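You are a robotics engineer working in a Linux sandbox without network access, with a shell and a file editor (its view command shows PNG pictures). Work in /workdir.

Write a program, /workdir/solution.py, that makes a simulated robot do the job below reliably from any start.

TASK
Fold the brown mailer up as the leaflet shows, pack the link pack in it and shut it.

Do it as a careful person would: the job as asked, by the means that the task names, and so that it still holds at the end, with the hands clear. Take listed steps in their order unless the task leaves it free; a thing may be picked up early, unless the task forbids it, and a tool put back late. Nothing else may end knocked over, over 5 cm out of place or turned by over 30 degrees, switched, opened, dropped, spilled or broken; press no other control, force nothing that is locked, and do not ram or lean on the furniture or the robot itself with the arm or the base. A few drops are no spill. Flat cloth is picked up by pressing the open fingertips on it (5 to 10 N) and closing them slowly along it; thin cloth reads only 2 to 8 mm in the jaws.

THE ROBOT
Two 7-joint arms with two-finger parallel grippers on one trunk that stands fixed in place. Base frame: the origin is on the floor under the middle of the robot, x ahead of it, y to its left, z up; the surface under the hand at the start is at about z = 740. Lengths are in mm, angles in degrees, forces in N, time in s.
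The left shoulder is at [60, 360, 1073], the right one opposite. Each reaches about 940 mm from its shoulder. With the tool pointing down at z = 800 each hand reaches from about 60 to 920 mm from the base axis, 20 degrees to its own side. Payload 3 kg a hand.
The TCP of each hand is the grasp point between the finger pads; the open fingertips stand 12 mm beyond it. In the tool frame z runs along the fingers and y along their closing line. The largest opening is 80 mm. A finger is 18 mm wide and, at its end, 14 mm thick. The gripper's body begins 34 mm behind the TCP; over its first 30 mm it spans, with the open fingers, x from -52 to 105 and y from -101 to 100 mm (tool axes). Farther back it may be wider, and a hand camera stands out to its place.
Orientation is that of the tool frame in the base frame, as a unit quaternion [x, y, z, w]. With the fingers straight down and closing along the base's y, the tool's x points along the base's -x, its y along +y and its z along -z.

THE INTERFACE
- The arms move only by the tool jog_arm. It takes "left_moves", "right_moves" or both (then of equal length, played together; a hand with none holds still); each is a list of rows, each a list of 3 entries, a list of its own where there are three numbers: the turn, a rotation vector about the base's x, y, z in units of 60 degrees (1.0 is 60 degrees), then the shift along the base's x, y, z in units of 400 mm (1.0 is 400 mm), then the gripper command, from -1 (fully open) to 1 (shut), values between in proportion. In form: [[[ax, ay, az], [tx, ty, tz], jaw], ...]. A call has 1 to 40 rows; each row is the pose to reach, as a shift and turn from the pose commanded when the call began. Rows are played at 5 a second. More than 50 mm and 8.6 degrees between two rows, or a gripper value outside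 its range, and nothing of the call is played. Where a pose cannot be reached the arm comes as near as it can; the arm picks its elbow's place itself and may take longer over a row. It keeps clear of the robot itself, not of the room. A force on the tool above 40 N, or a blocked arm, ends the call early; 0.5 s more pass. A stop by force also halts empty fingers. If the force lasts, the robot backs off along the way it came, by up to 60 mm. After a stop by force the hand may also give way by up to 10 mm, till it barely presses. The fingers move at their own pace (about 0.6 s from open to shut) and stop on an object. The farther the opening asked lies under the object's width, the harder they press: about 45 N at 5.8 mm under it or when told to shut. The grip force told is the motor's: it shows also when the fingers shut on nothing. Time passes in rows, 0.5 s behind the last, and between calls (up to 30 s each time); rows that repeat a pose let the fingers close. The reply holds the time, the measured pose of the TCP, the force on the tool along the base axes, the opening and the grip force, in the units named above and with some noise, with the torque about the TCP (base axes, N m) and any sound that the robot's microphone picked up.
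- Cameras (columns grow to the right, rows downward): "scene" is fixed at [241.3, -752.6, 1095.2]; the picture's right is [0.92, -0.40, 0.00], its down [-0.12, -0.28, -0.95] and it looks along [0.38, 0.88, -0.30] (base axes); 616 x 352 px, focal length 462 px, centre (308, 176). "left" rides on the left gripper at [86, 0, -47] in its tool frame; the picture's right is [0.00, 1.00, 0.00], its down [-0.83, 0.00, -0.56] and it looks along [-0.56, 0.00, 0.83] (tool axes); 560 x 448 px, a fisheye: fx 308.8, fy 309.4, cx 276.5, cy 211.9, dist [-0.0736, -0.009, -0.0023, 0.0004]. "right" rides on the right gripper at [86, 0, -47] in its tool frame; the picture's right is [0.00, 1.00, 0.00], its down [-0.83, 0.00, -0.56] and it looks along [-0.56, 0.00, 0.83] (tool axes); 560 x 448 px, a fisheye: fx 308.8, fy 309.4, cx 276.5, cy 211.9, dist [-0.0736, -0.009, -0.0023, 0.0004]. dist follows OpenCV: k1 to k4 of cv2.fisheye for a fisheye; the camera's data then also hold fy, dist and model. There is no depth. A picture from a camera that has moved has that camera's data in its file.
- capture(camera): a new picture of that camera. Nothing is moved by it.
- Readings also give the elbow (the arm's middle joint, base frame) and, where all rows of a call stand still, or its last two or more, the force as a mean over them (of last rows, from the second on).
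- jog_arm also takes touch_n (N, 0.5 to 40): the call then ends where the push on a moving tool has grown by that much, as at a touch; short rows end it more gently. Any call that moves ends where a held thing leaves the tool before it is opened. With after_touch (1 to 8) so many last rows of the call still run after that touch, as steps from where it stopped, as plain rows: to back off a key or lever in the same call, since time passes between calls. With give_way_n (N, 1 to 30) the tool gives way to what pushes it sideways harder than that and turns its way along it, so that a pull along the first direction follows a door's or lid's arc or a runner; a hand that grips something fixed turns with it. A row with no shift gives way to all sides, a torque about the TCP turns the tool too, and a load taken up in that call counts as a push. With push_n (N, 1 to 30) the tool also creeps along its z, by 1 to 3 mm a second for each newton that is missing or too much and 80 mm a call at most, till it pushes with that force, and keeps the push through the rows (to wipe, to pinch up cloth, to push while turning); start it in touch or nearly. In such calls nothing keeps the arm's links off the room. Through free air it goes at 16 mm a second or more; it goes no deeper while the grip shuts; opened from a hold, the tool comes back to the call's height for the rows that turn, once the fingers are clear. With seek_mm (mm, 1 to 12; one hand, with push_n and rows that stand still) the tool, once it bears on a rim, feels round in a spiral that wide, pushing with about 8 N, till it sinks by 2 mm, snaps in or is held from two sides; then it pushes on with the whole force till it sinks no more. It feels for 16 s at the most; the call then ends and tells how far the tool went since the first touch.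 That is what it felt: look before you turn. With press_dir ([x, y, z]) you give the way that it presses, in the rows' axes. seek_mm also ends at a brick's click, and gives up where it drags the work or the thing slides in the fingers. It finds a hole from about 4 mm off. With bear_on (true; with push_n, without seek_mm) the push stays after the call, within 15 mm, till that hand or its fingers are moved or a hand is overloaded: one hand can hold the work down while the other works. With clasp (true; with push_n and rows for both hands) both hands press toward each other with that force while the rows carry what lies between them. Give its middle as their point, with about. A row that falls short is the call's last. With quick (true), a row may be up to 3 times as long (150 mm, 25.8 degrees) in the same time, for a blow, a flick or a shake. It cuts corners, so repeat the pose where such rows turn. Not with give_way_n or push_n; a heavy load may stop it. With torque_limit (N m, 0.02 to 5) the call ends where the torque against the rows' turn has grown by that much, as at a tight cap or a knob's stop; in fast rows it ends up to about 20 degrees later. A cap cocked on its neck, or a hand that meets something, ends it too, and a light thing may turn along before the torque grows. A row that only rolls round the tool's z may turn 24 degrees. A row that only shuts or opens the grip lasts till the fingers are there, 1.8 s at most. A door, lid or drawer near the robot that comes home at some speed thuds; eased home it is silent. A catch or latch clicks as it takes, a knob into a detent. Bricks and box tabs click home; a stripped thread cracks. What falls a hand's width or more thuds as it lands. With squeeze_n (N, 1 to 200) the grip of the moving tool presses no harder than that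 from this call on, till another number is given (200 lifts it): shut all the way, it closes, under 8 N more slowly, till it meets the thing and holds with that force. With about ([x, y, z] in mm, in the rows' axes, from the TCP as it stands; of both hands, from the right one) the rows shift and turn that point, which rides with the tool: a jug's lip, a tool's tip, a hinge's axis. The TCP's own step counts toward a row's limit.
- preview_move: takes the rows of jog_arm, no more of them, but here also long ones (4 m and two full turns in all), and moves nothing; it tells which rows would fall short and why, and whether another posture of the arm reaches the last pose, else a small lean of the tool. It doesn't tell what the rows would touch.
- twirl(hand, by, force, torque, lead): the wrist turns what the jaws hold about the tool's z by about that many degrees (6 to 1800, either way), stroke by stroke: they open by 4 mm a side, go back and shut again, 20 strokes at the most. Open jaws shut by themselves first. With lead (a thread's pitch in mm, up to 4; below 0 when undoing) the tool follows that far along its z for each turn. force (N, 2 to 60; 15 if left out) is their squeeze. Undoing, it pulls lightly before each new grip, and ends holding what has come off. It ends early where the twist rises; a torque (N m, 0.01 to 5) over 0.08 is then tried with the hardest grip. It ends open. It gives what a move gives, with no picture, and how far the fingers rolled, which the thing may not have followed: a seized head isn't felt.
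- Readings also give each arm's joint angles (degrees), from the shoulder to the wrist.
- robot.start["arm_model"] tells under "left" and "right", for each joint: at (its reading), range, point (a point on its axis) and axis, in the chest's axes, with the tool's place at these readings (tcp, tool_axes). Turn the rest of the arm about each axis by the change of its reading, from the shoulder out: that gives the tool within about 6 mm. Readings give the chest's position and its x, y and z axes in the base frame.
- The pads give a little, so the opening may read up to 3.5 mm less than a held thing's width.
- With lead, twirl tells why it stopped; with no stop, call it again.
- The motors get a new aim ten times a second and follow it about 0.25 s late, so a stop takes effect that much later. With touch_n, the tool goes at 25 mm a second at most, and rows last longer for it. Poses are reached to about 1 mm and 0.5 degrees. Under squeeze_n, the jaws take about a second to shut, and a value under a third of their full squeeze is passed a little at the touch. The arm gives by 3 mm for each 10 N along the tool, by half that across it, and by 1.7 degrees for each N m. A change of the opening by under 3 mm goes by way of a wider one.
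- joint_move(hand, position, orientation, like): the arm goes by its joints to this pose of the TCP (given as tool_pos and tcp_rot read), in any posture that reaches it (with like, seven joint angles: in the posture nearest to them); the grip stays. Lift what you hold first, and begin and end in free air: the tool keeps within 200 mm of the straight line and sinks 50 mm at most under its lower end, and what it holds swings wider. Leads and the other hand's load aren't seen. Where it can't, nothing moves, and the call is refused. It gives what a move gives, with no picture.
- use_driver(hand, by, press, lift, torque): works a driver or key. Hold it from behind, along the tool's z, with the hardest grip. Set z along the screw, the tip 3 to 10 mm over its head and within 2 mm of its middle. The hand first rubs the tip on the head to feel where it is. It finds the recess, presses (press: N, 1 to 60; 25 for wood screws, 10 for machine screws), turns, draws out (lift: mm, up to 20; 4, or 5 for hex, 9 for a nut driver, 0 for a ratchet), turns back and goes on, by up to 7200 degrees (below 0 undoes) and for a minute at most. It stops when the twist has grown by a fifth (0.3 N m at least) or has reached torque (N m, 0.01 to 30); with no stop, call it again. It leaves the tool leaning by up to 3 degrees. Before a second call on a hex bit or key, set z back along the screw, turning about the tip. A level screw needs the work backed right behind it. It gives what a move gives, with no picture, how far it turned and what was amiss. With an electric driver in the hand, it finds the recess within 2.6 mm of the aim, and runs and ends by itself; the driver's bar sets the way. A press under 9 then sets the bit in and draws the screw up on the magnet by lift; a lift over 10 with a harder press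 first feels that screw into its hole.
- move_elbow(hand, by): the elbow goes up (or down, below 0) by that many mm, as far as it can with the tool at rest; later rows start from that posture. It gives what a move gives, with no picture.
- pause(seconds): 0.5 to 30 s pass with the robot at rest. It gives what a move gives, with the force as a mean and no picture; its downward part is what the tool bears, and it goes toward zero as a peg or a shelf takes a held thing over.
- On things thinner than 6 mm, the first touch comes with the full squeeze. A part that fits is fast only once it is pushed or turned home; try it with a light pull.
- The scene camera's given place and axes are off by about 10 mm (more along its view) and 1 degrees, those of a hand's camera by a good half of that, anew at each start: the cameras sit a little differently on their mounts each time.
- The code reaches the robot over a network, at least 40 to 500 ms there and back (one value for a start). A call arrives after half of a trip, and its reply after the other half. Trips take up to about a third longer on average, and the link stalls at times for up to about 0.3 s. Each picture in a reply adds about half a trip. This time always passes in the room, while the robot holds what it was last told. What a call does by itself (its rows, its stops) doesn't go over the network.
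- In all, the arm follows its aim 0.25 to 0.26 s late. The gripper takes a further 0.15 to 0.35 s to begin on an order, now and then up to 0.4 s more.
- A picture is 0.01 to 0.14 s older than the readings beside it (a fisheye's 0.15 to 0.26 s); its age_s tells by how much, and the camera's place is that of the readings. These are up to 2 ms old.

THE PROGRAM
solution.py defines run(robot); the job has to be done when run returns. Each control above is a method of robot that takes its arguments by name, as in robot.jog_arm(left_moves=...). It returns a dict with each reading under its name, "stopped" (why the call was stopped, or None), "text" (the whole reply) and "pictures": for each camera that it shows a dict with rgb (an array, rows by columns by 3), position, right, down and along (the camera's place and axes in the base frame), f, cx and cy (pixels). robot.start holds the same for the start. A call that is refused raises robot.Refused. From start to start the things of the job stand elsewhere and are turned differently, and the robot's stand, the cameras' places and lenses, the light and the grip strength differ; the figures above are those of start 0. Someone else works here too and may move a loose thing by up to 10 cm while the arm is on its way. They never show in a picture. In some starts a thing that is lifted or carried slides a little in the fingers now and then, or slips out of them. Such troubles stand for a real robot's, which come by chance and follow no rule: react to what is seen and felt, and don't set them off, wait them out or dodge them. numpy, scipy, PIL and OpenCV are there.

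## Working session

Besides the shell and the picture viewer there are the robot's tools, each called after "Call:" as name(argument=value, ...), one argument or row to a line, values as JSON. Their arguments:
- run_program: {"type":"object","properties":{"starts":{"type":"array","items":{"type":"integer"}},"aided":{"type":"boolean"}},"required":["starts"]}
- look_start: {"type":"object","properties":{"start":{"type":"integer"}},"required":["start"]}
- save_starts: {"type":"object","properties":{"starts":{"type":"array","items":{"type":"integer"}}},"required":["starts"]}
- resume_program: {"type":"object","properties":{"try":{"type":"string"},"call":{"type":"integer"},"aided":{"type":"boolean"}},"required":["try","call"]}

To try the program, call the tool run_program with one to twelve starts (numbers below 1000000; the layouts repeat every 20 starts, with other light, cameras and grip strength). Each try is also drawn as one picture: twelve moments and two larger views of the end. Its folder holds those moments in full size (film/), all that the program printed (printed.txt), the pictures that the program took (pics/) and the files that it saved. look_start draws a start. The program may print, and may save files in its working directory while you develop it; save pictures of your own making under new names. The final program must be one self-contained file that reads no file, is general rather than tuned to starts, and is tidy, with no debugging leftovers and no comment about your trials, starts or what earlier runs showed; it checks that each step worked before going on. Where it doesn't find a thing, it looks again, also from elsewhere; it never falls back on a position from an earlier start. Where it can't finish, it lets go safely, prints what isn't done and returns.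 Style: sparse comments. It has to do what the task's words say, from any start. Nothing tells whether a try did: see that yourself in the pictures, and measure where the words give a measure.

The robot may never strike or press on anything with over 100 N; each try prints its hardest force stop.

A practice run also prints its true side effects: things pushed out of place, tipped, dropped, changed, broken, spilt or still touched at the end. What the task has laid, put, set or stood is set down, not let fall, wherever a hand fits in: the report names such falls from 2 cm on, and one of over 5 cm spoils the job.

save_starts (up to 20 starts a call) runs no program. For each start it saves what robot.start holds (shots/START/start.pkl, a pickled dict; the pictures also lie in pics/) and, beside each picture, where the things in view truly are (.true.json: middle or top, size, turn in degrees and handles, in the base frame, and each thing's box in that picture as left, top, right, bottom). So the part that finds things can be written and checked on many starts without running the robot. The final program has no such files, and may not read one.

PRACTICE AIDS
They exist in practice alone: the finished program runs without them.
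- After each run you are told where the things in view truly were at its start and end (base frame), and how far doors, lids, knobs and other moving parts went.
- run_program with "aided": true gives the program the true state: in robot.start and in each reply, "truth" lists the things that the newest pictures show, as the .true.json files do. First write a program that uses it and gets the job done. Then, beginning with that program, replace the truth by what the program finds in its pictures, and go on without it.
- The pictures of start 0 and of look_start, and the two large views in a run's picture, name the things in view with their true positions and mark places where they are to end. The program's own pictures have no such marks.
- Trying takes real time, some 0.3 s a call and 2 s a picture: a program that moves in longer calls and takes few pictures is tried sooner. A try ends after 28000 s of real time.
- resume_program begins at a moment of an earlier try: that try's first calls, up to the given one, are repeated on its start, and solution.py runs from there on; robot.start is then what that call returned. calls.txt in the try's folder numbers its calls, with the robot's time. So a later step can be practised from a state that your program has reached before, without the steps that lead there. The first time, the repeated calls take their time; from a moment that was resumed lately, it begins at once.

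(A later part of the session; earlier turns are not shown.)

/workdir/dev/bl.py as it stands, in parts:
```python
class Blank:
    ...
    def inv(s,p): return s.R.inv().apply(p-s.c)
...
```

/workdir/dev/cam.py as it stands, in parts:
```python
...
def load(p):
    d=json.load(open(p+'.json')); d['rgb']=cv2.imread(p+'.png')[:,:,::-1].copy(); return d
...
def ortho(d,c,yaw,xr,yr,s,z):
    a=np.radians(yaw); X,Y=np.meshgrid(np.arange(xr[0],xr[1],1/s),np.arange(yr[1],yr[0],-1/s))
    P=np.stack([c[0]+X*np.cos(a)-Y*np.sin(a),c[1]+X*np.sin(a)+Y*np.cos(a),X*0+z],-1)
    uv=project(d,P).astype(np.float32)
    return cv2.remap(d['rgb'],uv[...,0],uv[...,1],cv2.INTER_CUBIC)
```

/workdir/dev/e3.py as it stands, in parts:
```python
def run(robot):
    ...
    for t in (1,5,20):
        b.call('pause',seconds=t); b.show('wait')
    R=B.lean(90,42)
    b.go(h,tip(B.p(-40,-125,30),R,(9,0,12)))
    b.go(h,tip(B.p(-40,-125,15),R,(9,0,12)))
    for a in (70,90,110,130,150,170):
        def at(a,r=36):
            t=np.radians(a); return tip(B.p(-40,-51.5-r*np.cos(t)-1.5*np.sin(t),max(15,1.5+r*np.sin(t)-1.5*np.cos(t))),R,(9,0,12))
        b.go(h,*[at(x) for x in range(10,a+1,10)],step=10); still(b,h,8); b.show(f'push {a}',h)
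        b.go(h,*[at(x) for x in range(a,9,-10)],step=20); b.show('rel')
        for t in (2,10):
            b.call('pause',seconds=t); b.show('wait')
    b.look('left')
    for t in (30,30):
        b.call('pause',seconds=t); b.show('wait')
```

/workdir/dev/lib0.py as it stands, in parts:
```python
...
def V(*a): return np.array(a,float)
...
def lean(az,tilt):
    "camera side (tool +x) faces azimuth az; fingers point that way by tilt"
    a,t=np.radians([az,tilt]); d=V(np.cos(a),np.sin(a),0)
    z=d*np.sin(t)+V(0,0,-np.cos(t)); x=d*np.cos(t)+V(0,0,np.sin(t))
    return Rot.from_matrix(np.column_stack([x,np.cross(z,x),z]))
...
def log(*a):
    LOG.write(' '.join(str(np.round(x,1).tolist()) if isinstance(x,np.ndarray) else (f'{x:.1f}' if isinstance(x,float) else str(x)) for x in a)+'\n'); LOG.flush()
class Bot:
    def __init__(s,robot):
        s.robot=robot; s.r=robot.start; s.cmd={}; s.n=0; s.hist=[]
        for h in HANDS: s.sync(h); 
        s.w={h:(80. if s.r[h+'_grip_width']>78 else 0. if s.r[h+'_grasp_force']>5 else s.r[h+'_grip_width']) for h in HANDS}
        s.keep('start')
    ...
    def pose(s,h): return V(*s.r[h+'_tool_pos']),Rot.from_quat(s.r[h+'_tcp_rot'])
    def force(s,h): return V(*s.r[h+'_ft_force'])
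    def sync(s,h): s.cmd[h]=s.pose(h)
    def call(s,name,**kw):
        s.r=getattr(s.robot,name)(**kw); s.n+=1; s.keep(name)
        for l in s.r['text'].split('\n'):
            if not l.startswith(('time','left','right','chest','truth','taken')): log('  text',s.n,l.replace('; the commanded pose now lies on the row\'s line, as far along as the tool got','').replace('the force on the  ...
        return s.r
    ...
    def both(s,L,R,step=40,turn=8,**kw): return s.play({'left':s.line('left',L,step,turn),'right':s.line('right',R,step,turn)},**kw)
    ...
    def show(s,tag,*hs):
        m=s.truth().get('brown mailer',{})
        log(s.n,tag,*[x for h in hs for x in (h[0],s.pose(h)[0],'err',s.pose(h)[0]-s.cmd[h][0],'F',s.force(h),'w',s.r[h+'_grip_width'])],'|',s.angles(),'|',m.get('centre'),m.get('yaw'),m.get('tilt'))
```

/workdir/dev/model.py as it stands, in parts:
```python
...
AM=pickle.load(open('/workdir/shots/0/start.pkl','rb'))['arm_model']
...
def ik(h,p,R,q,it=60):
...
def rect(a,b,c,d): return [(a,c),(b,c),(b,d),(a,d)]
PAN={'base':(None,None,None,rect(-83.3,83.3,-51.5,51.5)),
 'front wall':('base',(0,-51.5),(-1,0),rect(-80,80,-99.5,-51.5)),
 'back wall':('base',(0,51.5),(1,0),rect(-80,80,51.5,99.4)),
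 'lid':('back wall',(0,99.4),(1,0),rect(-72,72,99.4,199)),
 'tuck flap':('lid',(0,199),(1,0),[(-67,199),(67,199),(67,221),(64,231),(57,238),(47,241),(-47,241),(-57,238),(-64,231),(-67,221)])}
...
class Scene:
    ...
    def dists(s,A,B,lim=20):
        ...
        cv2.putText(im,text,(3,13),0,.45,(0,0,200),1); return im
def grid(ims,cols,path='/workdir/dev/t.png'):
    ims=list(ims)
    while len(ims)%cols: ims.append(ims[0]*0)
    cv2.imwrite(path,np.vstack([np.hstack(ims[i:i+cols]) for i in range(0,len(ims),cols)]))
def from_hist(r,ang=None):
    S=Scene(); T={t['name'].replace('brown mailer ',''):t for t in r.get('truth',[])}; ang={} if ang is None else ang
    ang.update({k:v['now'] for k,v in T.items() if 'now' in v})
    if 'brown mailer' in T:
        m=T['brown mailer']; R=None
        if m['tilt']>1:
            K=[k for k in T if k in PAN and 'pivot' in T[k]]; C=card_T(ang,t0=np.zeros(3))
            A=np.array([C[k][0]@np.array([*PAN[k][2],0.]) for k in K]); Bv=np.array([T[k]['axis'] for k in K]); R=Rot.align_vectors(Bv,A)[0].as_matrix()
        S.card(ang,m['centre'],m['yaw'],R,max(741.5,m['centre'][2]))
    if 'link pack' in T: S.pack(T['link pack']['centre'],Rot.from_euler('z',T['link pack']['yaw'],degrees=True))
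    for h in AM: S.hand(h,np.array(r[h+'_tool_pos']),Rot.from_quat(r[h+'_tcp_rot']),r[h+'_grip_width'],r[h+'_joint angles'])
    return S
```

```bash
cd /workdir
cat > dev/lay.py <<'E'
import json,glob,sys
sys.path.insert(0,'/workdir/dev')
from model import *
def layout(i):
    T={}
    for f in glob.glob(f'/workdir/shots/{i}/pics/*.true.json'):
        t=json.load(open(f)); t=t if isinstance(t,list) else t.get('things',t)
        for x in t: T[x['name']]=x
    return T
if __name__=='__main__':
    from cam import *
    out=[]
    for i in range(20):
        T=layout(i); d=load(f'/workdir/shots/{i}/pics/000_scene')
        im=ortho(d,(550,0),-90,(-550,550),(-400,450),0.28,740)[:,:,::-1].copy()
        im=np.clip(im*1.5,0,255).astype(np.uint8)
        f=lambda P:np.round(np.c_[(550-P[:,1])*0.28,(1000-P[:,0])*0.28]).astype(np.int32)
        m=T['brown mailer']; R=Rot.from_euler('z',m['yaw'],degrees=True)
        for n,v in PAN.items(): cv2.polylines(im,[f(R.apply(np.c_[v[3],np.zeros(len(v[3]))])+m['centre'])],True,(0,0,255) if n=='front wall' else (0,255,255),1)
        for n in('link pack','leaflet'):
            if n in T:
                m=T[n]; a,b=m['size'][0]/2,m['size'][1]/2; cv2.polylines(im,[f(Rot.from_euler('z',m['yaw'],degrees=True).apply(np.c_[rect(-a,a,-b,b),np.zeros(4)])+m['centre'])],True,(255,0,255),1)
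        cv2.putText(im,f"{i} {T['brown mailer']['centre'][:2]} {T['brown mailer']['yaw']}",(3,13),0,.42,(255,255,255),1); out.append(im)
    grid(out,5)
E
python3 dev/lay.py
```

```text
(no output)
```

View /workdir/dev/t.png

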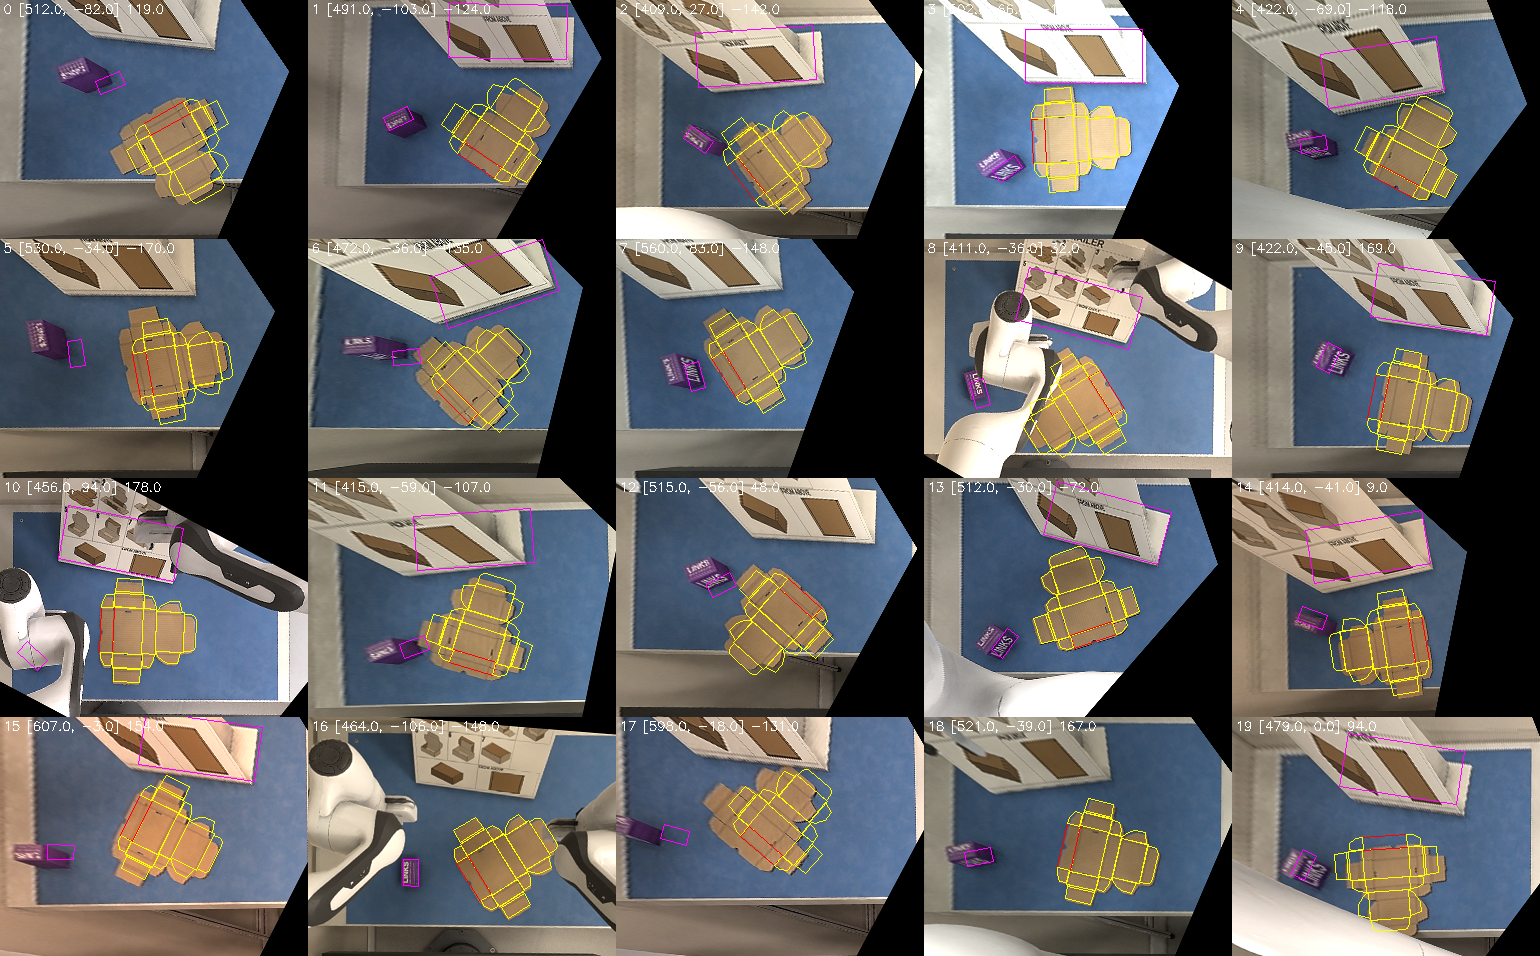

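```bash
cd /workdir; cat > dev/e7.py <<'E'
def run(robot):
    b=Bot(robot)
    for tag,RL,RR,y0,y1 in (('bbox',lean(90,0),lean(270,0),110,30),('ends',lean(180,0),lean(180,0),150,70),('cams',lean(270,45),lean(90,45),100,20)):
        b.both([(V(480,220,950),RL,0)],[(V(480,-220,950),RR,0)])
        b.both([(V(480,y0,950),RL,0)],[(V(480,-y0,950),RR,0)])
        L=[[[0,0,0],[0,-k*2/400,0],1] for k in range(1,41)]; R=[[[0,0,0],[0,k*2/400,0],1] for k in range(1,41)]
        r=robot.preview_move(left_moves=L,right_moves=R); log(tag,{k:v for k,v in r.items() if k not in('truth',)})
        r=b.call('jog_arm',left_moves=L,right_moves=R); b.show(tag,'left','right')
        b.both([(V(480,220,950),RL,0)],[(V(480,-220,950),RR,0)])
E
./mk lib0 bl e7; python3 - <<'E'
import sys; sys.path.insert(0,'/workdir/dev')
from model import *
exec(open('/workdir/dev/lib0.py').read().split('LOG=')[0])
print(AM['left']['range'],AM['right']['range'])
for h,y in(('left',-20),('right',-20)):
  for az in (0,180):
    for t in (20,35,45,55,65):
        t=t if az==0 else -t
        q=np.array(AM[h]['at'],float); 
        for k in np.linspace(0,1,13): q,n=ik(h,V(400,y,790),lean(180+(180 if az==0 else 0)*k,t*k),q)
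        print(h,az,t,q.round(0),round(n,3))
E
```

```text
[[-164.0, 164.0], [-99.0, 99.0], [-164.0, 164.0], [6.0, 174.0], [-164.0, 164.0], [-33.0, 179.0], [-209.0, 119.0]] [[-164.0, 164.0], [-99.0, 99.0], [-164.0, 164.0], [6.0, 174.0], [-164.0, 164.0], [-33.0, 179.0], [-209.0, 119.0]]
left 0 20 [130.  70. -67. 133.  90.  40. 119.] 1.099
left 0 35 [ -5.  72.  77. 149.  52. -33. 119.] 1.534
left 0 45 [-14.  80.  82. 166.  41. -33. 119.] 1.975
left 0 55 [-18.  84.  79. 174.  31. -33. 119.] 2.238
left 0 65 [-17.  88.  73. 174.  18. -33. 119.] 2.373
left 180 -20 [ 73.  27. -26. 138. -42.   6.  92.] 0.0
left 180 -35 [109.  45. -57. 141. -36.  -7. 103.] 0.0
left 180 -45 [122.  58. -62. 143. -25. -11. 106.] 0.0
left 180 -55 [130.  71. -63. 144. -14. -11. 108.] 0.0
left 180 -65 [138.  83. -62. 144.  -4.  -8. 110.] 0.0
right 0 20 [ 17.  25.  24. 138. -84.  22. -63.] 0.0
right 0 35 [  26.   23.   20.  139. -105.   32.  -37.] 0.0
right 0 45 [  31.   24.   19.  140. -113.   42.  -27.] 0.0
right 0 55 [  37.   25.   18.  142. -116.   54.  -20.] 0.0
right 0 65 [  43.   28.   16.  142. -118.   66.  -14.] 0.0
right 180 -20 [ 77.  26. -33. 143. -45.   1.  93.] 0.0
right 180 -35 [112.  47. -60. 147. -34. -13. 102.] 0.0
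right 180 -45 [123.  60. -64. 149. -23. -17. 104.] 0.0
right 180 -55 [131.  72. -63. 150. -11. -17. 106.] 0.0
right 180 -65 [139.  84. -60. 150.  -0. -13. 108.] 0.0
```

Call:
run_program(
  starts=[16],
  aided=true,
)

```text
start 16: the program ran to its end; ended at 43 s after 15 calls; force stops 2, the hardest at 44 N; side effects: none; picture: runs/015_start16/film.png
truly, at the start (base frame, mm): brown mailer middle [464.0, -106.0, 741.0], turned -148.0 degrees; link pack middle [446.0, 184.0, 755.0], turned -1.0 degrees; brown mailer inside top [466.0, -109.0, 743.0], turned -148.0 degrees; brown mailer right lid wing middle [468.0, -281.0, 741.0], turned to 0.0 degrees (shut 90.0, open 0.0); brown mailer tuck flap middle [580.0, -293.0, 741.0], turned to -0.0 degrees (shut 90.0, open 0.0); brown mailer lid middle [543.0, -233.0, 741.0], turned to -0.0 degrees (shut 90.0, open 0.0); brown mailer right back ear middle [416.0, -222.0, 741.0], turned to 0.0 degrees (shut 90.0, open 0.0); brown mailer back wall middle [504.0, -170.0, 741.0], turned to -0.0 degrees (shut 90.0, open 0.0); brown mailer left lid wing middle [619.0, -187.0, 741.0], turned to 0.0 degrees (shut 90.0, open 0.0); brown mailer right outer wall middle [373.0, -162.0, 741.0], turned to -0.0 degrees (shut 90.0, open 0.0); brown mailer right wall top middle [350.0, -177.0, 741.0], turned to -0.0 degrees (shut 90.0, open 0.0); brown mailer left back ear middle [590.0, -115.0, 741.0], turned to 0.0 degrees (shut 90.0, open 0.0); brown mailer right inner wall middle [327.0, -191.0, 741.0], turned to 0.0 degrees (shut 90.0, open 0.0); brown mailer left front ear middle [512.0, 11.0, 741.0], turned to -0.0 degrees (shut 90.0, open 0.0); brown mailer left outer wall middle [556.0, -49.0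, 741.0], turned to -0.0 degrees (shut 90.0, open 0.0); brown mailer right front ear middle [339.0, -96.0, 741.0], turned to -0.0 degrees (shut 90.0, open 0.0)
truly, at the end (base frame, mm): brown mailer middle [464.0, -106.0, 741.0], turned -148.0 degrees; link pack middle [446.0, 184.0, 755.0], turned -1.0 degrees; brown mailer inside top [466.0, -109.0, 743.0], turned -148.0 degrees; brown mailer back wall middle [504.0, -170.0, 741.0], turned to -0.0 degrees (shut 90.0, open 0.0); brown mailer left back ear middle [590.0, -115.0, 741.0], turned to 0.0 degrees (shut 90.0, open 0.0); brown mailer left outer wall middle [556.0, -49.0, 741.0], turned to -0.0 degrees (shut 90.0, open 0.0); brown mailer front wall middle [425.0, -42.0, 741.0], turned to 0.0 degrees (shut 90.0, open 0.0); brown mailer right back ear middle [416.0, -222.0, 741.0], turned to 0.0 degrees (shut 90.0, open 0.0); brown mailer right outer wall middle [373.0, -162.0, 741.0], turned to -0.0 degrees (shut 90.0, open 0.0); brown mailer lid middle [543.0, -233.0, 741.0], turned to -0.0 degrees (shut 90.0, open 0.0); brown mailer left front ear middle [512.0, 11.0, 741.0], turned to -0.0 degrees (shut 90.0, open 0.0); brown mailer left wall top middle [579.0, -35.0, 741.0], turned to -0.0 degrees (shut 90.0, open 0.0); brown mailer right wall top middle [350.0, -177.0, 741.0], turned to -0.0 degrees (shut 90.0, open 0.0); brown mailer left lid wing middle [619.0, -187.0, 741.0], turned to 0.0 degrees (shut 90.0, open 0.0); brown mailer right front ear middle [339.0, -96.0, 741.0], turned to -0.0 degrees (shut 90.0, open 0.0); brown mailer right lid wing middle [468.0, -281.0, 741.0], turned to 0.0 degrees (shut 90.0, open 0.0)
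truly, parts that move: brown mailer right lid wing turns from 90 (shut) to 0 (open) degrees: 0 at the start, 0 to 0 on the way, 0 at the end; brown mailer tuck flap turns from 90 (shut) to 0 (open) degrees: -0 at the start, -0 to -0 on the way, -0 at the end; brown mailer lid turns from 90 (shut) to 0 (open) degrees: -0 at the start, -0 to -0 on the way, -0 at the end; brown mailer right back ear turns from 90 (shut) to 0 (open) degrees: 0 at the start, 0 to 0 on the way, 0 at the end; brown mailer back wall turns from 90 (shut) to 0 (open) degrees: -0 at the start, -0 to -0 on the way, -0 at the end; brown mailer left lid wing turns from 90 (shut) to 0 (open) degrees: 0 at the start, 0 to 0 on the way, 0 at the end; brown mailer right outer wall turns from 90 (shut) to 0 (open) degrees: -0 at the start, -0 to -0 on the way, -0 at the end; brown mailer right wall top turns from 90 (shut) to 0 (open) degrees: -0 at the start, -0 to -0 on the way, -0 at the end
```

```bash
cd /workdir; ./lg | cut -c1-900; python3 - <<'E'
import sys,glob; sys.path.insert(0,'/workdir/dev')
from model import *
H=pickle.load(open(sorted(glob.glob('/workdir/runs/0*'))[-1]+'/hist.pkl','rb'))
for i,r in enumerate(H): print(i,from_hist(r).dists('L','R',60)[:2])
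E
```

```text
bbox {'stopped': None, 'text': 'every row is in reach', 'every row is in reach': '', 'pictures': {}}
  text 3 stops so far: 1
  text 3 stopped in row 34 (left hand): the arm was blocked (hand on the other arm); the commanded pose is now the measured one
3 bbox l [481.1, 50.7, 948.3] err [1.1, -59.3, -1.7] F [-0.8, 1.7, -0.5] w 0.0 r [481.1, -51.9, 948.8] err [1.1, 58.1, -1.2] F [0.4, -1.5, 0.1] w 0.0 |  | [464.0, -106.0, 741.0] -148.0 0
  text 4 stops so far: 1
  text 5 stops so far: 1
  text 6 stops so far: 2, the hardest at 40 N
  text 6 stopped in row 2 (right hand): the force on the tool passed its limit at 40 N (the readings are from after the stop) (hand on the other arm); the commanded pose is now the measured one
ends {'stopped': None, 'text': 'every row is in reach', 'every row is in reach': '', 'pictures': {}}
  text 7 stops so far: 3, the hardest at 44 N
  text 7 stopped in row 12 (left hand): the force on the tool passed its limit at 44 N (the readings are from after the stop) (hand on the other arm); the commanded pose is now the measured one
7 ends l [483.0, 97.6, 946.3] err [4.2, -4.8, -1.9] F [0.5, 1.5, -1.4] w 14.4 r [486.3, -95.4, 947.9] err [4.9, 9.4, -0.5] F [1.1, -0.2, -0.9] w 0.0 |  | [464.0, -106.0, 741.0] -148.0 0
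  text 8 stops so far: 3, the hardest at 44 N
  text 9 stops so far: 3, the hardest at 44 N
  text 10 stops so far: 3, the hardest at 44 N
cams {'stopped': None, 'text': 'every row is in reach', 'every row is in reach': '', 'pictures': {}}
  text 11 stops so far: 3, the hardest at 44 N
11 cams l [488.8, 26.8, 952.9] err [8.8, -73.2, 2.9] F [-0.3, 29.2, 0.2] w 0.1 r [489.2, -21.8, 953.2] err [9.2, 78.2, 3.2] F [-0.5, -28.3, 1.2] w 0.0 |  | [464.0, -106.0, 741.0] -148.0 0
  text 12 stops so far: 3, the hardest at 44 N
0 []
1 []
2 []
3 [(-0.2, 'L:bbox', 'R:bbox'), (11.1, 'L:l6a', 'R:l6a')]
4 []
5 []
6 [(4.3, 'L:body', 'R:body'), (43.0, 'L:bulge', 'R:body')]
7 [(-1.2, 'L:body', 'R:body'), (46.4, 'L:bulge', 'R:body')]
8 []
9 []
10 []
11 [(-11.7, 'L:cam', 'R:cam'), (6.2, 'L:cam', 'R:stalk')]
12 []
```

```bash
cd /workdir
cat > dev/core.py <<'E'
import numpy as np
import cv2
from collections import namedtuple
from scipy.spatial.transform import Rotation as Rot

TABLE = 740.0
TIP = 12.3
SIDE = {'left': 1, 'right': -1}
OTHER = {'left': 'right', 'right': 'left'}
MID_AZ = {'left': 221.0, 'right': 257.0}

# az: heading of the hand's camera side; lean: fingers point that way; cant: tilt along the closing line
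Pose = namedtuple('Pose', 'p az lean cant w')


class Trouble(Exception):
    pass


def vec(*a):
    return np.array(a, float)


def sin(a):
    return np.sin(np.radians(a))


def cos(a):
    return np.cos(np.radians(a))


def wrap(a):
    return (a + 180) % 360 - 180


def turn(az, lean=0, cant=0):
    return Rot.from_euler('ZYX', [az, -lean, 180 + cant], degrees=True)


def span(a, b, step):
    return np.linspace(a, b, int(abs(b - a) / step + 0.999) + 1)


class Frame:
    """Axes of the blank: x along its creased front, y toward the lid, z above the table."""

    def __init__(self, x, y, yaw):
        self.c, self.yaw, self.R = vec(x, y, TABLE), yaw, Rot.from_euler('z', yaw, degrees=True)

    def at(self, *p):
        return self.c + self.R.apply(vec(*p))

    def dir(self, *d):
        return self.R.apply(vec(*d))

    def local(self, p):
        return self.R.inv().apply(p - self.c)

    def pose(self, p, az, lean=0, cant=0, w=0, off=(0, 0, TIP)):
        """The pose that puts the tool's point off at p."""
        az += self.yaw
        return Pose(self.at(*p) - turn(az, lean, cant).apply(off), az, lean, cant, w)


class Arms:
    def __init__(self, robot):
        self.robot, self.r, self.cmd = robot, robot.start, {}
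        for h in SIDE:
            self.sync(h)

    def place(self, h):
        return vec(*self.r[h + '_tool_pos'])

    def point(self, h, off=(0, 0, TIP)):
        return self.place(h) + Rot.from_quat(self.r[h + '_tcp_rot']).apply(off)

    def force(self, h):
        return vec(*self.r[h + '_ft_force'])

    def width(self, h):
        return self.r[h + '_grip_width']

    def sync(self, h):
        az, lean, cant = Rot.from_quat(self.r[h + '_tcp_rot']).as_euler('ZYX', degrees=True)
        old = self.cmd.get(h)
        near = old.az if old else MID_AZ[h]
        w = old.w if old else 0 if self.r[h + '_grasp_force'] > 5 else self.width(h)
        self.cmd[h] = Pose(self.place(h), near + wrap(az - near), -lean, wrap(cant - 180), w)

    def call(self, name, **kw):
        self.r = getattr(self.robot, name)(**kw)
        return self.r

    def path(self, h, way, step=30, swing=7):
        out, a = [], self.cmd[h]
        for b in way:
            b = b._replace(az=a.az + wrap(b.az - a.az))
            angle = np.linalg.norm(vec(*b[1:4]) - a[1:4])
            n = max(1, int(max(np.linalg.norm(b.p - a.p) / step, angle / swing) + 0.999))
            out += [Pose(*(u + (v - u) * k / n for u, v in zip(a, b))) for k in range(1, n + 1)]
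            a = b
        return out

    def rows(self, h, path):
        a = self.cmd[h]
        back = turn(*a[1:4]).inv()
        return [[((turn(*b[1:4]) * back).as_rotvec(degrees=True) / 60).tolist(), ((b.p - a.p) / 400).tolist(),
                 float(np.clip(1 - b.w / 40, -1, 1))] for b in path]

    def play(self, paths, **kw):
        """Plays the paths together; returns why they were stopped, if they were."""
        n = max(map(len, paths.values()))
        paths = {h: P + P[-1:] * (n - len(P)) for h, P in paths.items()}
        for i in range(0, n, 40):
            stopped = self.call('jog_arm', **{h + '_moves': self.rows(h, P[i:i + 40]) for h, P in paths.items()}, **kw)['stopped']
            for h, P in paths.items():
                self.cmd[h] = P[i:i + 40][-1]
                if stopped:
                    self.sync(h)
            if stopped:
                return stopped

    def go(self, h, *way, step=30, swing=7, **kw):
        return self.play({h: self.path(h, way, step, swing)}, **kw)

    def shift(self, h, d, **kw):
        return self.go(h, self.cmd[h]._replace(p=self.cmd[h].p + d), **kw)

    def grip(self, h, w, **kw):
        return self.play({h: [self.cmd[h]._replace(w=w)]}, **kw)

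    def stay(self, h, n=3, **kw):
        return self.play({h: [self.cmd[h]] * n}, **kw)

    def route(self, h, goal, height, az=None):
        """Up, across with the wrist unwound, and down to the goal."""
        a = self.cmd[h]
        az = MID_AZ[h] + wrap(goal.az - MID_AZ[h]) if az is None else az
        top = [q._replace(p=vec(q.p[0], q.p[1], max(q.p[2], TABLE + height))) for q in (a, goal._replace(az=az))]
        return [top[0], Pose(*((u + v) / 2 for u, v in zip(*top))), top[1], goal]

    def travel(self, h, goal, height=130, az=None):
        if self.go(h, *self.route(h, goal, height, az), step=40, swing=8):
            raise Trouble('the %s arm was stopped on its way' % h)

    def park(self, h, height=130):
        self.travel(h, Pose(vec(430, 330 * SIDE[h], TABLE + 280), 180 + 20 * (h == 'right'), 0, 0, self.cmd[h].w), height)

    def bear(self, h, force):
        self.shift(h, vec(0, 0, -15), touch_n=3, step=2)
        self.stay(h, 5, push_n=force, bear_on=True, press_dir=[0, 0, -1])
        self.sync(h)
E
cat > dev/dbg.py <<'E'
import pickle
LOG=open('log.txt','w'); HIST=[]
def log(*a):
    LOG.write(' '.join(str(np.round(x,1).tolist()) if isinstance(x,np.ndarray) else (f'{x:.1f}' if isinstance(x,float) else str(x)) for x in a)+'\n'); LOG.flush()
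def keep(r,tag):
    HIST.append({**(HIST[-1] if HIST else {}),**{k:v for k,v in r.items() if k not in('pictures','text')},'tag':tag}); pickle.dump(HIST,open('hist.pkl','wb'))
class Spy:
    Refused=Exception
    def __init__(s,robot): s.robot=robot; s.start=robot.start; s.Refused=robot.Refused; keep(s.start,'start'); s.note(s.start)
    def note(s,r):
        for t in r.get('truth') or []: TRUTH[t['name'].replace('brown mailer ','')]=t
    def __getattr__(s,name):
        def f(**kw):
            r=getattr(s.robot,name)(**kw)
            keep(r if name!='preview_move' else {},name); s.note(r)
            if r.get('stopped') and 'changed by as much' not in r['stopped']: log('  STOP',len(HIST)-1,r['stopped'][:130])
            for l in r['text'].split('\n'):
                if name!='capture' and not l.startswith(('time','left','right','chest','truth','taken','stop','every row')): log('  text',len(HIST)-1,l[:200])
            return r
        return f
TRUTH={}
def angles(): return ' '.join(f"{''.join(w[0] for w in k.split()) if 'wing' not in k else k[0]+'W'}={v['now']:.0f}" for k,v in sorted(TRUTH.items()) if 'now' in v and abs(v['now'])>1.4)
def show(A,tag,B=None,*hs):
    m=TRUTH.get('brown mailer',{}); o=[]
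    for h in hs: o+=[h[0],B.local(A.point(h)).round(1),'err',B.R.inv().apply(A.place(h)-A.cmd[h].p),'F',B.R.inv().apply(A.force(h)),'w',A.width(h)]
    log(len(HIST)-1,tag,*o,'|',angles(),'|',m.get('centre'),m.get('yaw'),m.get('tilt'))
def true_frame():
    m=TRUTH['brown mailer']; return Frame(m['centre'][0],m['centre'][1],m['yaw'])
E
cat > dev/e8.py <<'E'
def wall_point(a, r, s=-1):
    """A point on the outside of the front (s=-1) or back wall raised by a."""
    return s * (51.5 + r * cos(a) + 1.5 * sin(a)), 1.5 + r * sin(a) - 1.5 * cos(a)
def run(robot):
    A=Arms(Spy(robot)); B=true_frame()
    h='left' if sin(B.yaw-90)>0 else 'right'; g=OTHER[h]
    m=np.sign(B.dir(1,0,0)[1]*SIDE[h]); x=25*m
    A.park(h); A.park(g)
    A.travel(g,B.pose((-x,22,10),90,-20,w=80,off=(9,0,TIP))); A.bear(g,28); show(A,'hold',B,g)
    off=(-9,0,TIP)
    A.travel(h,B.pose((x,-125,40),-90,1,off=off)); A.go(h,B.pose((x,-104,5),-90,1,off=off))
    A.shift(h,vec(0,0,-10),touch_n=2,step=1); show(A,'table',B,h)
    z=B.local(A.point(h,off))[2]
    A.go(h,*[B.pose((x,-43.5-48*cos(a),z+48*sin(a)),-90,1,off=off) for a in [0,0,0,*range(1,21),*range(22,31,2),35,40,45,50,55]],step=3); show(A,'lifted',B,h)
    A.shift(h,B.dir(0,-35,0),step=6); show(A,'rel',B)
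    def push(a): return B.pose((x,*wall_point(a,48)),-90,-20,off=(-9,0,TIP-14)) if a<70 else B.pose((x,*wall_point(a,34)),-90,-20,off=off)
    p=push(25); A.go(h,p._replace(p=p.p+B.dir(0,-15,0)),p)
    A.go(h,*map(push,span(30,120,5))); show(A,'120',B,h)
    for a in (130,140,150,160):
        A.go(h,push(a-5),push(a)); A.stay(h,3); show(A,a,B,h)
    A.go(h,*map(push,span(150,70,10))); show(A,'rel',B,h)
    # reverse
    def pull(a,r=38): return B.pose((x,-51.5-r*cos(a)+1.5*sin(a),1.5+r*sin(a)+1.5*cos(a)),-90,-10,off=(9,0,TIP))
    A.shift(h,vec(0,0,40)); p=pull(95); A.go(h,p._replace(p=p.p+vec(0,0,30)),p)
    for a in (70,60,45,20,2):
        A.go(h,*map(pull,span(95,a,10))); A.stay(h,4); show(A,f'pull {a}',B,h)
        A.go(h,*map(pull,span(a,95,15))); show(A,'rel',B)
    A.go(h,p._replace(p=p.p+vec(0,0,30))); p=push(25); A.go(h,p._replace(p=p.p+B.dir(0,-15,60)),p._replace(p=p.p+B.dir(0,-15,0)),p)
    for a in (60,90,120):
        A.go(h,*map(push,span(30,a,8))); A.stay(h,4); show(A,f'push {a}',B,h)
        A.go(h,*map(push,span(a,25,15))); show(A,'rel',B)
E
./mk core dbg e8; python3 - <<'E'
exec(open('/workdir/dev/core.py').read())
exec(open('/workdir/dev/lib0.py').read().split('LOG=')[0])
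print((turn(30,40)*lean(30,40).inv()).magnitude(), turn(0,0,20).as_matrix().round(2))
E
```

```text
6.088854689467823e-17 [[ 1.    0.    0.  ]
 [ 0.   -0.94  0.34]
 [ 0.   -0.34 -0.94]]
```

Call:
run_program(
  starts=[16],
  aided=true,
)

```text
start 16: the program ran to its end; ended at 94 s after 50 calls; force stops 1, the hardest at 40 N; side effects: mailer is still touched; picture: runs/016_start16/film.png
truly, at the start (base frame, mm): brown mailer middle [464.0, -106.0, 741.0], turned -148.0 degrees; link pack middle [446.0, 184.0, 755.0], turned -1.0 degrees; brown mailer inside top [466.0, -109.0, 743.0], turned -148.0 degrees; brown mailer right lid wing middle [468.0, -281.0, 741.0], turned to 0.0 degrees (shut 90.0, open 0.0); brown mailer tuck flap middle [580.0, -293.0, 741.0], turned to -0.0 degrees (shut 90.0, open 0.0); brown mailer lid middle [543.0, -233.0, 741.0], turned to -0.0 degrees (shut 90.0, open 0.0); brown mailer right back ear middle [416.0, -222.0, 741.0], turned to 0.0 degrees (shut 90.0, open 0.0); brown mailer back wall middle [504.0, -170.0, 741.0], turned to -0.0 degrees (shut 90.0, open 0.0); brown mailer left lid wing middle [619.0, -187.0, 741.0], turned to 0.0 degrees (shut 90.0, open 0.0); brown mailer right outer wall middle [373.0, -162.0, 741.0], turned to -0.0 degrees (shut 90.0, open 0.0); brown mailer right wall top middle [350.0, -177.0, 741.0], turned to -0.0 degrees (shut 90.0, open 0.0); brown mailer left back ear middle [590.0, -115.0, 741.0], turned to 0.0 degrees (shut 90.0, open 0.0); brown mailer right inner wall middle [327.0, -191.0, 741.0], turned to 0.0 degrees (shut 90.0, open 0.0); brown mailer left front ear middle [512.0, 11.0, 741.0], turned to -0.0 degrees (shut 90.0, open 0.0); brown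 mailer left outer wall middle [556.0, -49.0, 741.0], turned to -0.0 degrees (shut 90.0, open 0.0); brown mailer right front ear middle [339.0, -96.0, 741.0], turned to -0.0 degrees (shut 90.0, open 0.0)
truly, at the end (base frame, mm): brown mailer middle [465.0, -106.0, 741.0], turned -148.0 degrees; link pack middle [446.0, 184.0, 755.0], turned -1.0 degrees; brown mailer inside top [467.0, -109.0, 743.0], turned -148.0 degrees; brown mailer back wall middle [505.0, -170.0, 742.0], turned to 0.0 degrees (shut 90.0, open 0.0); brown mailer front wall middle [425.0, -42.0, 742.0], turned to 0.0 degrees (shut 90.0, open 0.0); brown mailer right outer wall middle [373.0, -162.0, 742.0], turned to 0.0 degrees (shut 90.0, open 0.0); brown mailer right back ear middle [417.0, -222.0, 742.0], turned to 0.0 degrees (shut 90.0, open 0.0); brown mailer left front ear middle [513.0, 11.0, 742.0], turned to -0.0 degrees (shut 90.0, open 0.0); brown mailer right wall top middle [350.0, -177.0, 742.0], turned to -0.0 degrees (shut 90.0, open 0.0); brown mailer right front ear middle [339.0, -96.0, 742.0], turned to 0.0 degrees (shut 90.0, open 0.0); brown mailer left outer wall middle [556.0, -49.0, 742.0], turned to 0.0 degrees (shut 90.0, open 0.0); brown mailer lid middle [543.0, -233.0, 742.0], turned to -0.0 degrees (shut 90.0, open 0.0); brown mailer right inner wall middle [328.0, -191.0, 742.0], turned to -0.0 degrees (shut 90.0, open 0.0); brown mailer left back ear middle [591.0, -115.0, 742.0], turned to 0.0 degrees (shut 90.0, open 0.0); brown mailer right lid wing middle [468.0, -281.0, 742.0], turned to -0.0 degrees (shut 90.0, open 0.0); brown mailer left wall top middle [580.0, -35.0, 742.0], turned to -0.0 degrees (shut 90.0, open 0.0)
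truly, parts that move: brown mailer right lid wing turns from 90 (shut) to 0 (open) degrees: 0 at the start, 0 to 0 on the way, -0 at the end; brown mailer tuck flap turns from 90 (shut) to 0 (open) degrees: -0 at the start, -0 to -0 on the way, -0 at the end; brown mailer lid turns from 90 (shut) to 0 (open) degrees: -0 at the start, -0 to -0 on the way, -0 at the end; brown mailer right back ear turns from 90 (shut) to 0 (open) degrees: 0 at the start, 0 to 0 on the way, 0 at the end; brown mailer back wall turns from 90 (shut) to 0 (open) degrees: -0 at the start, -0 to -0 on the way, 0 at the end; brown mailer left lid wing turns from 90 (shut) to 0 (open) degrees: 0 at the start, 0 to 0 on the way, 0 at the end; brown mailer right outer wall turns from 90 (shut) to 0 (open) degrees: -0 at the start, -0 to -0 on the way, 0 at the end; brown mailer right wall top turns from 90 (shut) to 0 (open) degrees: -0 at the start, -0 to -0 on the way, -0 at the end
```

```bash
cd /workdir; ./lg | cut -c1-300; cat > clr <<'E'
#!/usr/bin/env python3
# clr RUN|- [lim]: closest hand-hand and non-finger hand-card/table approaches
import sys,glob; sys.path.insert(0,'/workdir/dev')
from model import *
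run=sorted(glob.glob('/workdir/runs/*'))[-1] if sys.argv[1]=='-' else glob.glob('/workdir/runs/'+sys.argv[1]+'*')[0]
lim=float(sys.argv[2]) if len(sys.argv)>2 else 15
H=pickle.load(open(run+'/hist.pkl','rb')); ang={}; best={}
for i,r in enumerate(H):
    S=from_hist(r,ang)
    for d,a,b in S.dists('L','R',lim)+[x for x in S.dists(('L','R'),('c','t'),lim/2) if x[1][2]!='f']:
        if d<best.get((a,b),(99,))[0]: best[a,b]=(d,i)
print('; '.join(f'{i}:{a}-{b} {d}' for (a,b),(d,i) in sorted(best.items(),key=lambda x:x[1][1])))
E
chmod +x clr; ./clr - 25
```

```text
5 hold r [24.7, 13.8, 5.5] err [0.0, 0.0, 0.0] F [5.9, -0.2, 28.0] w 79.7 |  | [464.0, -106.0, 741.0] -148.0 0
8 table l [-25.5, -120.4, 8.2] err [-0.5, -7.5, 13.0] F [-0.1, 0.2, -0.2] w 0.0 |  | [464.0, -106.0, 741.0] -148.0 0
10 lifted l [-25.5, -120.4, 8.3] err [-0.5, -40.4, -39.2] F [0.3, -0.3, 0.5] w 0.0 |  | [464.0, -106.0, 741.0] -148.0 0
11 rel |  | [464.0, -106.0, 741.0] -148.0 0
  STOP 12 stopped in row 2 (left hand): the force on the tool passed its limit at 40 N (the readings are from after the stop); the commanded
13 120 l [-24.3, -43.9, 24.9] err [0.8, 0.4, -3.7] F [0.6, -0.1, 0.4] w 0.0 |  | [464.0, -106.0, 741.0] -148.0 0
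15 130 l [-24.5, -38.2, 21.8] err [0.5, 1.1, -3.6] F [0.5, -0.3, -0.9] w 0.0 |  | [465.0, -106.0, 741.0] -148.0 0
17 140 l [-24.6, -34.0, 17.8] err [0.4, 0.9, -3.6] F [0.1, -0.3, 0.5] w 0.0 |  | [465.0, -106.0, 741.0] -148.0 0
19 150 l [-24.5, -34.2, 16.8] err [0.5, -2.9, 0.1] F [1.1, 0.1, 0.5] w 0.0 |  | [465.0, -106.0, 741.0] -148.0 0
21 160 l [-24.5, -34.2, 16.8] err [0.5, -5.6, 5.4] F [0.3, 0.4, -0.3] w 0.0 |  | [465.0, -106.0, 741.0] -148.0 0
22 rel l [-25.4, -78.7, 34.9] err [-0.4, -5.6, 5.1] F [-0.2, 0.7, 0.0] w 0.0 |  | [465.0, -106.0, 741.0] -148.0 0
26 pull 70 l [-25.1, -83.3, 73.4] err [-0.1, -30.4, 33.8] F [0.3, -0.3, 1.2] w 0.0 |  | [465.0, -106.0, 741.0] -148.0 0
27 rel |  | [465.0, -106.0, 741.0] -148.0 0
29 pull 60 l [-24.9, -88.9, 70.0] err [0.0, -29.9, 33.0] F [-0.0, 0.1, -0.1] w 0.0 |  | [465.0, -106.0, 741.0] -148.0 0
30 rel |  | [465.0, -106.0, 741.0] -148.0 0
32 pull 45 l [-24.6, -97.7, 64.4] err [0.4, -30.7, 33.1] F [0.2, 0.1, 0.9] w 0.0 |  | [465.0, -106.0, 741.0] -148.0 0
33 rel |  | [465.0, -106.0, 741.0] -148.0 0
35 pull 20 l [-26.1, -106.4, 52.6] err [-1.1, -29.9, 34.8] F [0.0, -0.1, -0.4] w 0.0 |  | [465.0, -106.0, 741.0] -148.0 0
36 rel |  | [465.0, -106.0, 741.0] -148.0 0
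38 pull 2 l [-25.3, -109.5, 40.3] err [-0.4, -30.3, 34.1] F [0.8, 0.8, -0.9] w 0.0 |  | [465.0, -106.0, 741.0] -148.0 0
39 rel |  | [465.0, -106.0, 741.0] -148.0 0
43 push 60 l [-25.8, -109.7, 31.8] err [-0.8, -30.4, 5.2] F [0.7, 0.2, 0.6] w 0.0 |  | [465.0, -106.0, 741.0] -148.0 0
44 rel |  | [465.0, -106.0, 741.0] -148.0 0
46 push 90 l [-25.5, -90.3, 37.9] err [-0.5, -30.1, 4.9] F [1.3, -0.6, 0.0] w 0.0 |  | [465.0, -106.0, 741.0] -148.0 0
47 rel |  | [465.0, -106.0, 741.0] -148.0 0
49 push 120 l [-25.0, -74.8, 34.9] err [-0.0, -31.8, 5.7] F [0.1, -0.1, -0.3] w 0.0 |  | [465.0, -106.0, 741.0] -148.0 0
50 rel |  | [465.0, -106.0, 741.0] -148.0 0
17:L:l6a-R:l5 -3.7; 17:L:body-R:bbox 15.5; 17:L:bbox-R:body 18.5; 18:L:bbox-R:bbox 10.3; 24:L:l7-R:l5 2.2; 40:L:body-R:l5 24.6
```

```bash
cd /workdir; ./view - 8,19 '30,20;122,15;180,80' 3 0.55; python3 - <<'E'
import sys,glob; sys.path.insert(0,'/workdir/dev')
from model import *
H=pickle.load(open(sorted(glob.glob('/workdir/runs/0*'))[-1]+'/hist.pkl','rb'))
for i in (0,2,3,5,6,7,8,10,13,19,26,35): print(i,H[i]['left_joint angles'],H[i]['right_joint angles'],from_hist(H[i]).dists('L','R',60)[:2])
E
```

```text
8 LR [(3.8, 'L:l6a', 'R:l5'), (42.8, 'L:l7', 'R:l5')] [(-0.5, 'R:f+', 'c:base'), (-0.5, 'R:f-', 'c:base')]
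19 LR [(-3.4, 'L:l6a', 'R:l5'), (10.4, 'L:bbox', 'R:bbox')] [(-0.2, 'R:f+', 'c:base'), (-0.2, 'R:f-', 'c:base')]
0 [11.7, -2.6, 5.1, 132.6, 0.3, 50.0, 16.7] [3.1, -8.9, 4.6, 144.1, 1.0, 44.7, 6.9] []
2 [6.4, -27.3, -1.8, 154.4, -1.0, 52.9, 5.5] [4.6, -27.8, -0.3, 154.5, 0.1, 53.0, -15.6] []
3 [6.4, -27.3, -1.8, 154.4, -1.0, 52.9, 5.5] [33.9, 24.8, -5.2, 138.3, 52.5, 28.2, -142.0] []
5 [6.4, -27.3, -1.8, 154.4, -1.0, 52.9, 5.5] [33.5, 26.1, -4.4, 137.6, 53.2, 27.4, -142.5] []
6 [30.6, 23.2, 11.3, 137.2, -12.5, 21.4, -5.2] [33.5, 26.1, -4.4, 137.6, 53.2, 27.4, -142.5] [(14.8, 'L:l6a', 'R:l5'), (27.0, 'L:l7', 'R:l5')]
7 [32.2, 27.9, 9.9, 133.7, -13.9, 20.2, -3.9] [33.5, 26.1, -4.4, 137.6, 53.2, 27.4, -142.5] [(3.8, 'L:l6a', 'R:l5'), (34.4, 'L:l7', 'R:l5')]
8 [37.6, 29.1, 5.3, 133.4, -8.4, 18.7, -7.8] [33.5, 26.1, -4.4, 137.6, 53.1, 27.4, -142.5] [(3.8, 'L:l6a', 'R:l5'), (42.8, 'L:l7', 'R:l5')]
10 [37.6, 29.1, 5.3, 133.4, -8.3, 18.7, -7.8] [33.5, 26.1, -4.4, 137.6, 53.1, 27.4, -142.5] [(3.9, 'L:l6a', 'R:l5'), (42.7, 'L:l7', 'R:l5')]
13 [34.0, 33.9, 9.2, 131.4, -8.7, -3.9, -8.6] [33.3, 26.0, -4.2, 137.6, 53.1, 27.5, -142.5] [(2.1, 'L:l6a', 'R:l5'), (11.0, 'L:bbox', 'R:bbox')]
19 [35.7, 35.9, 8.8, 129.1, -3.4, -3.8, -12.8] [33.3, 26.0, -4.2, 137.6, 53.1, 27.5, -142.5] [(-3.4, 'L:l6a', 'R:l5'), (10.4, 'L:bbox', 'R:bbox')]
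26 [29.9, 22.2, 13.2, 139.7, -3.7, 2.7, -13.0] [33.2, 26.0, -4.2, 137.6, 53.0, 27.5, -142.5] [(17.9, 'L:l7', 'R:l5'), (19.3, 'L:l6a', 'R:l5')]
35 [30.3, 23.6, 12.3, 143.0, -1.0, -2.0, -16.3] [33.2, 26.1, -4.2, 137.6, 53.0, 27.5, -142.5] [(40.9, 'L:l6a', 'R:l5'), (43.8, 'L:l7', 'R:l5')]
```

View /workdir/dev/t.png

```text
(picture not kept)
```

```bash
cd /workdir; ls runs/016*/film; ./mont - 'film/*' 3 0.7 '3:6'; cp dev/t.png dev/t2.png
```

```text
00_0s.png
01_9s.png
02_21s.png
03_30s.png
04_36s.png
05_48s.png
06_55s.png
07_66s.png
08_73s.png
09_79s.png
10_90s.png
11_94s.png
/workdir/runs/016_start16 3
```

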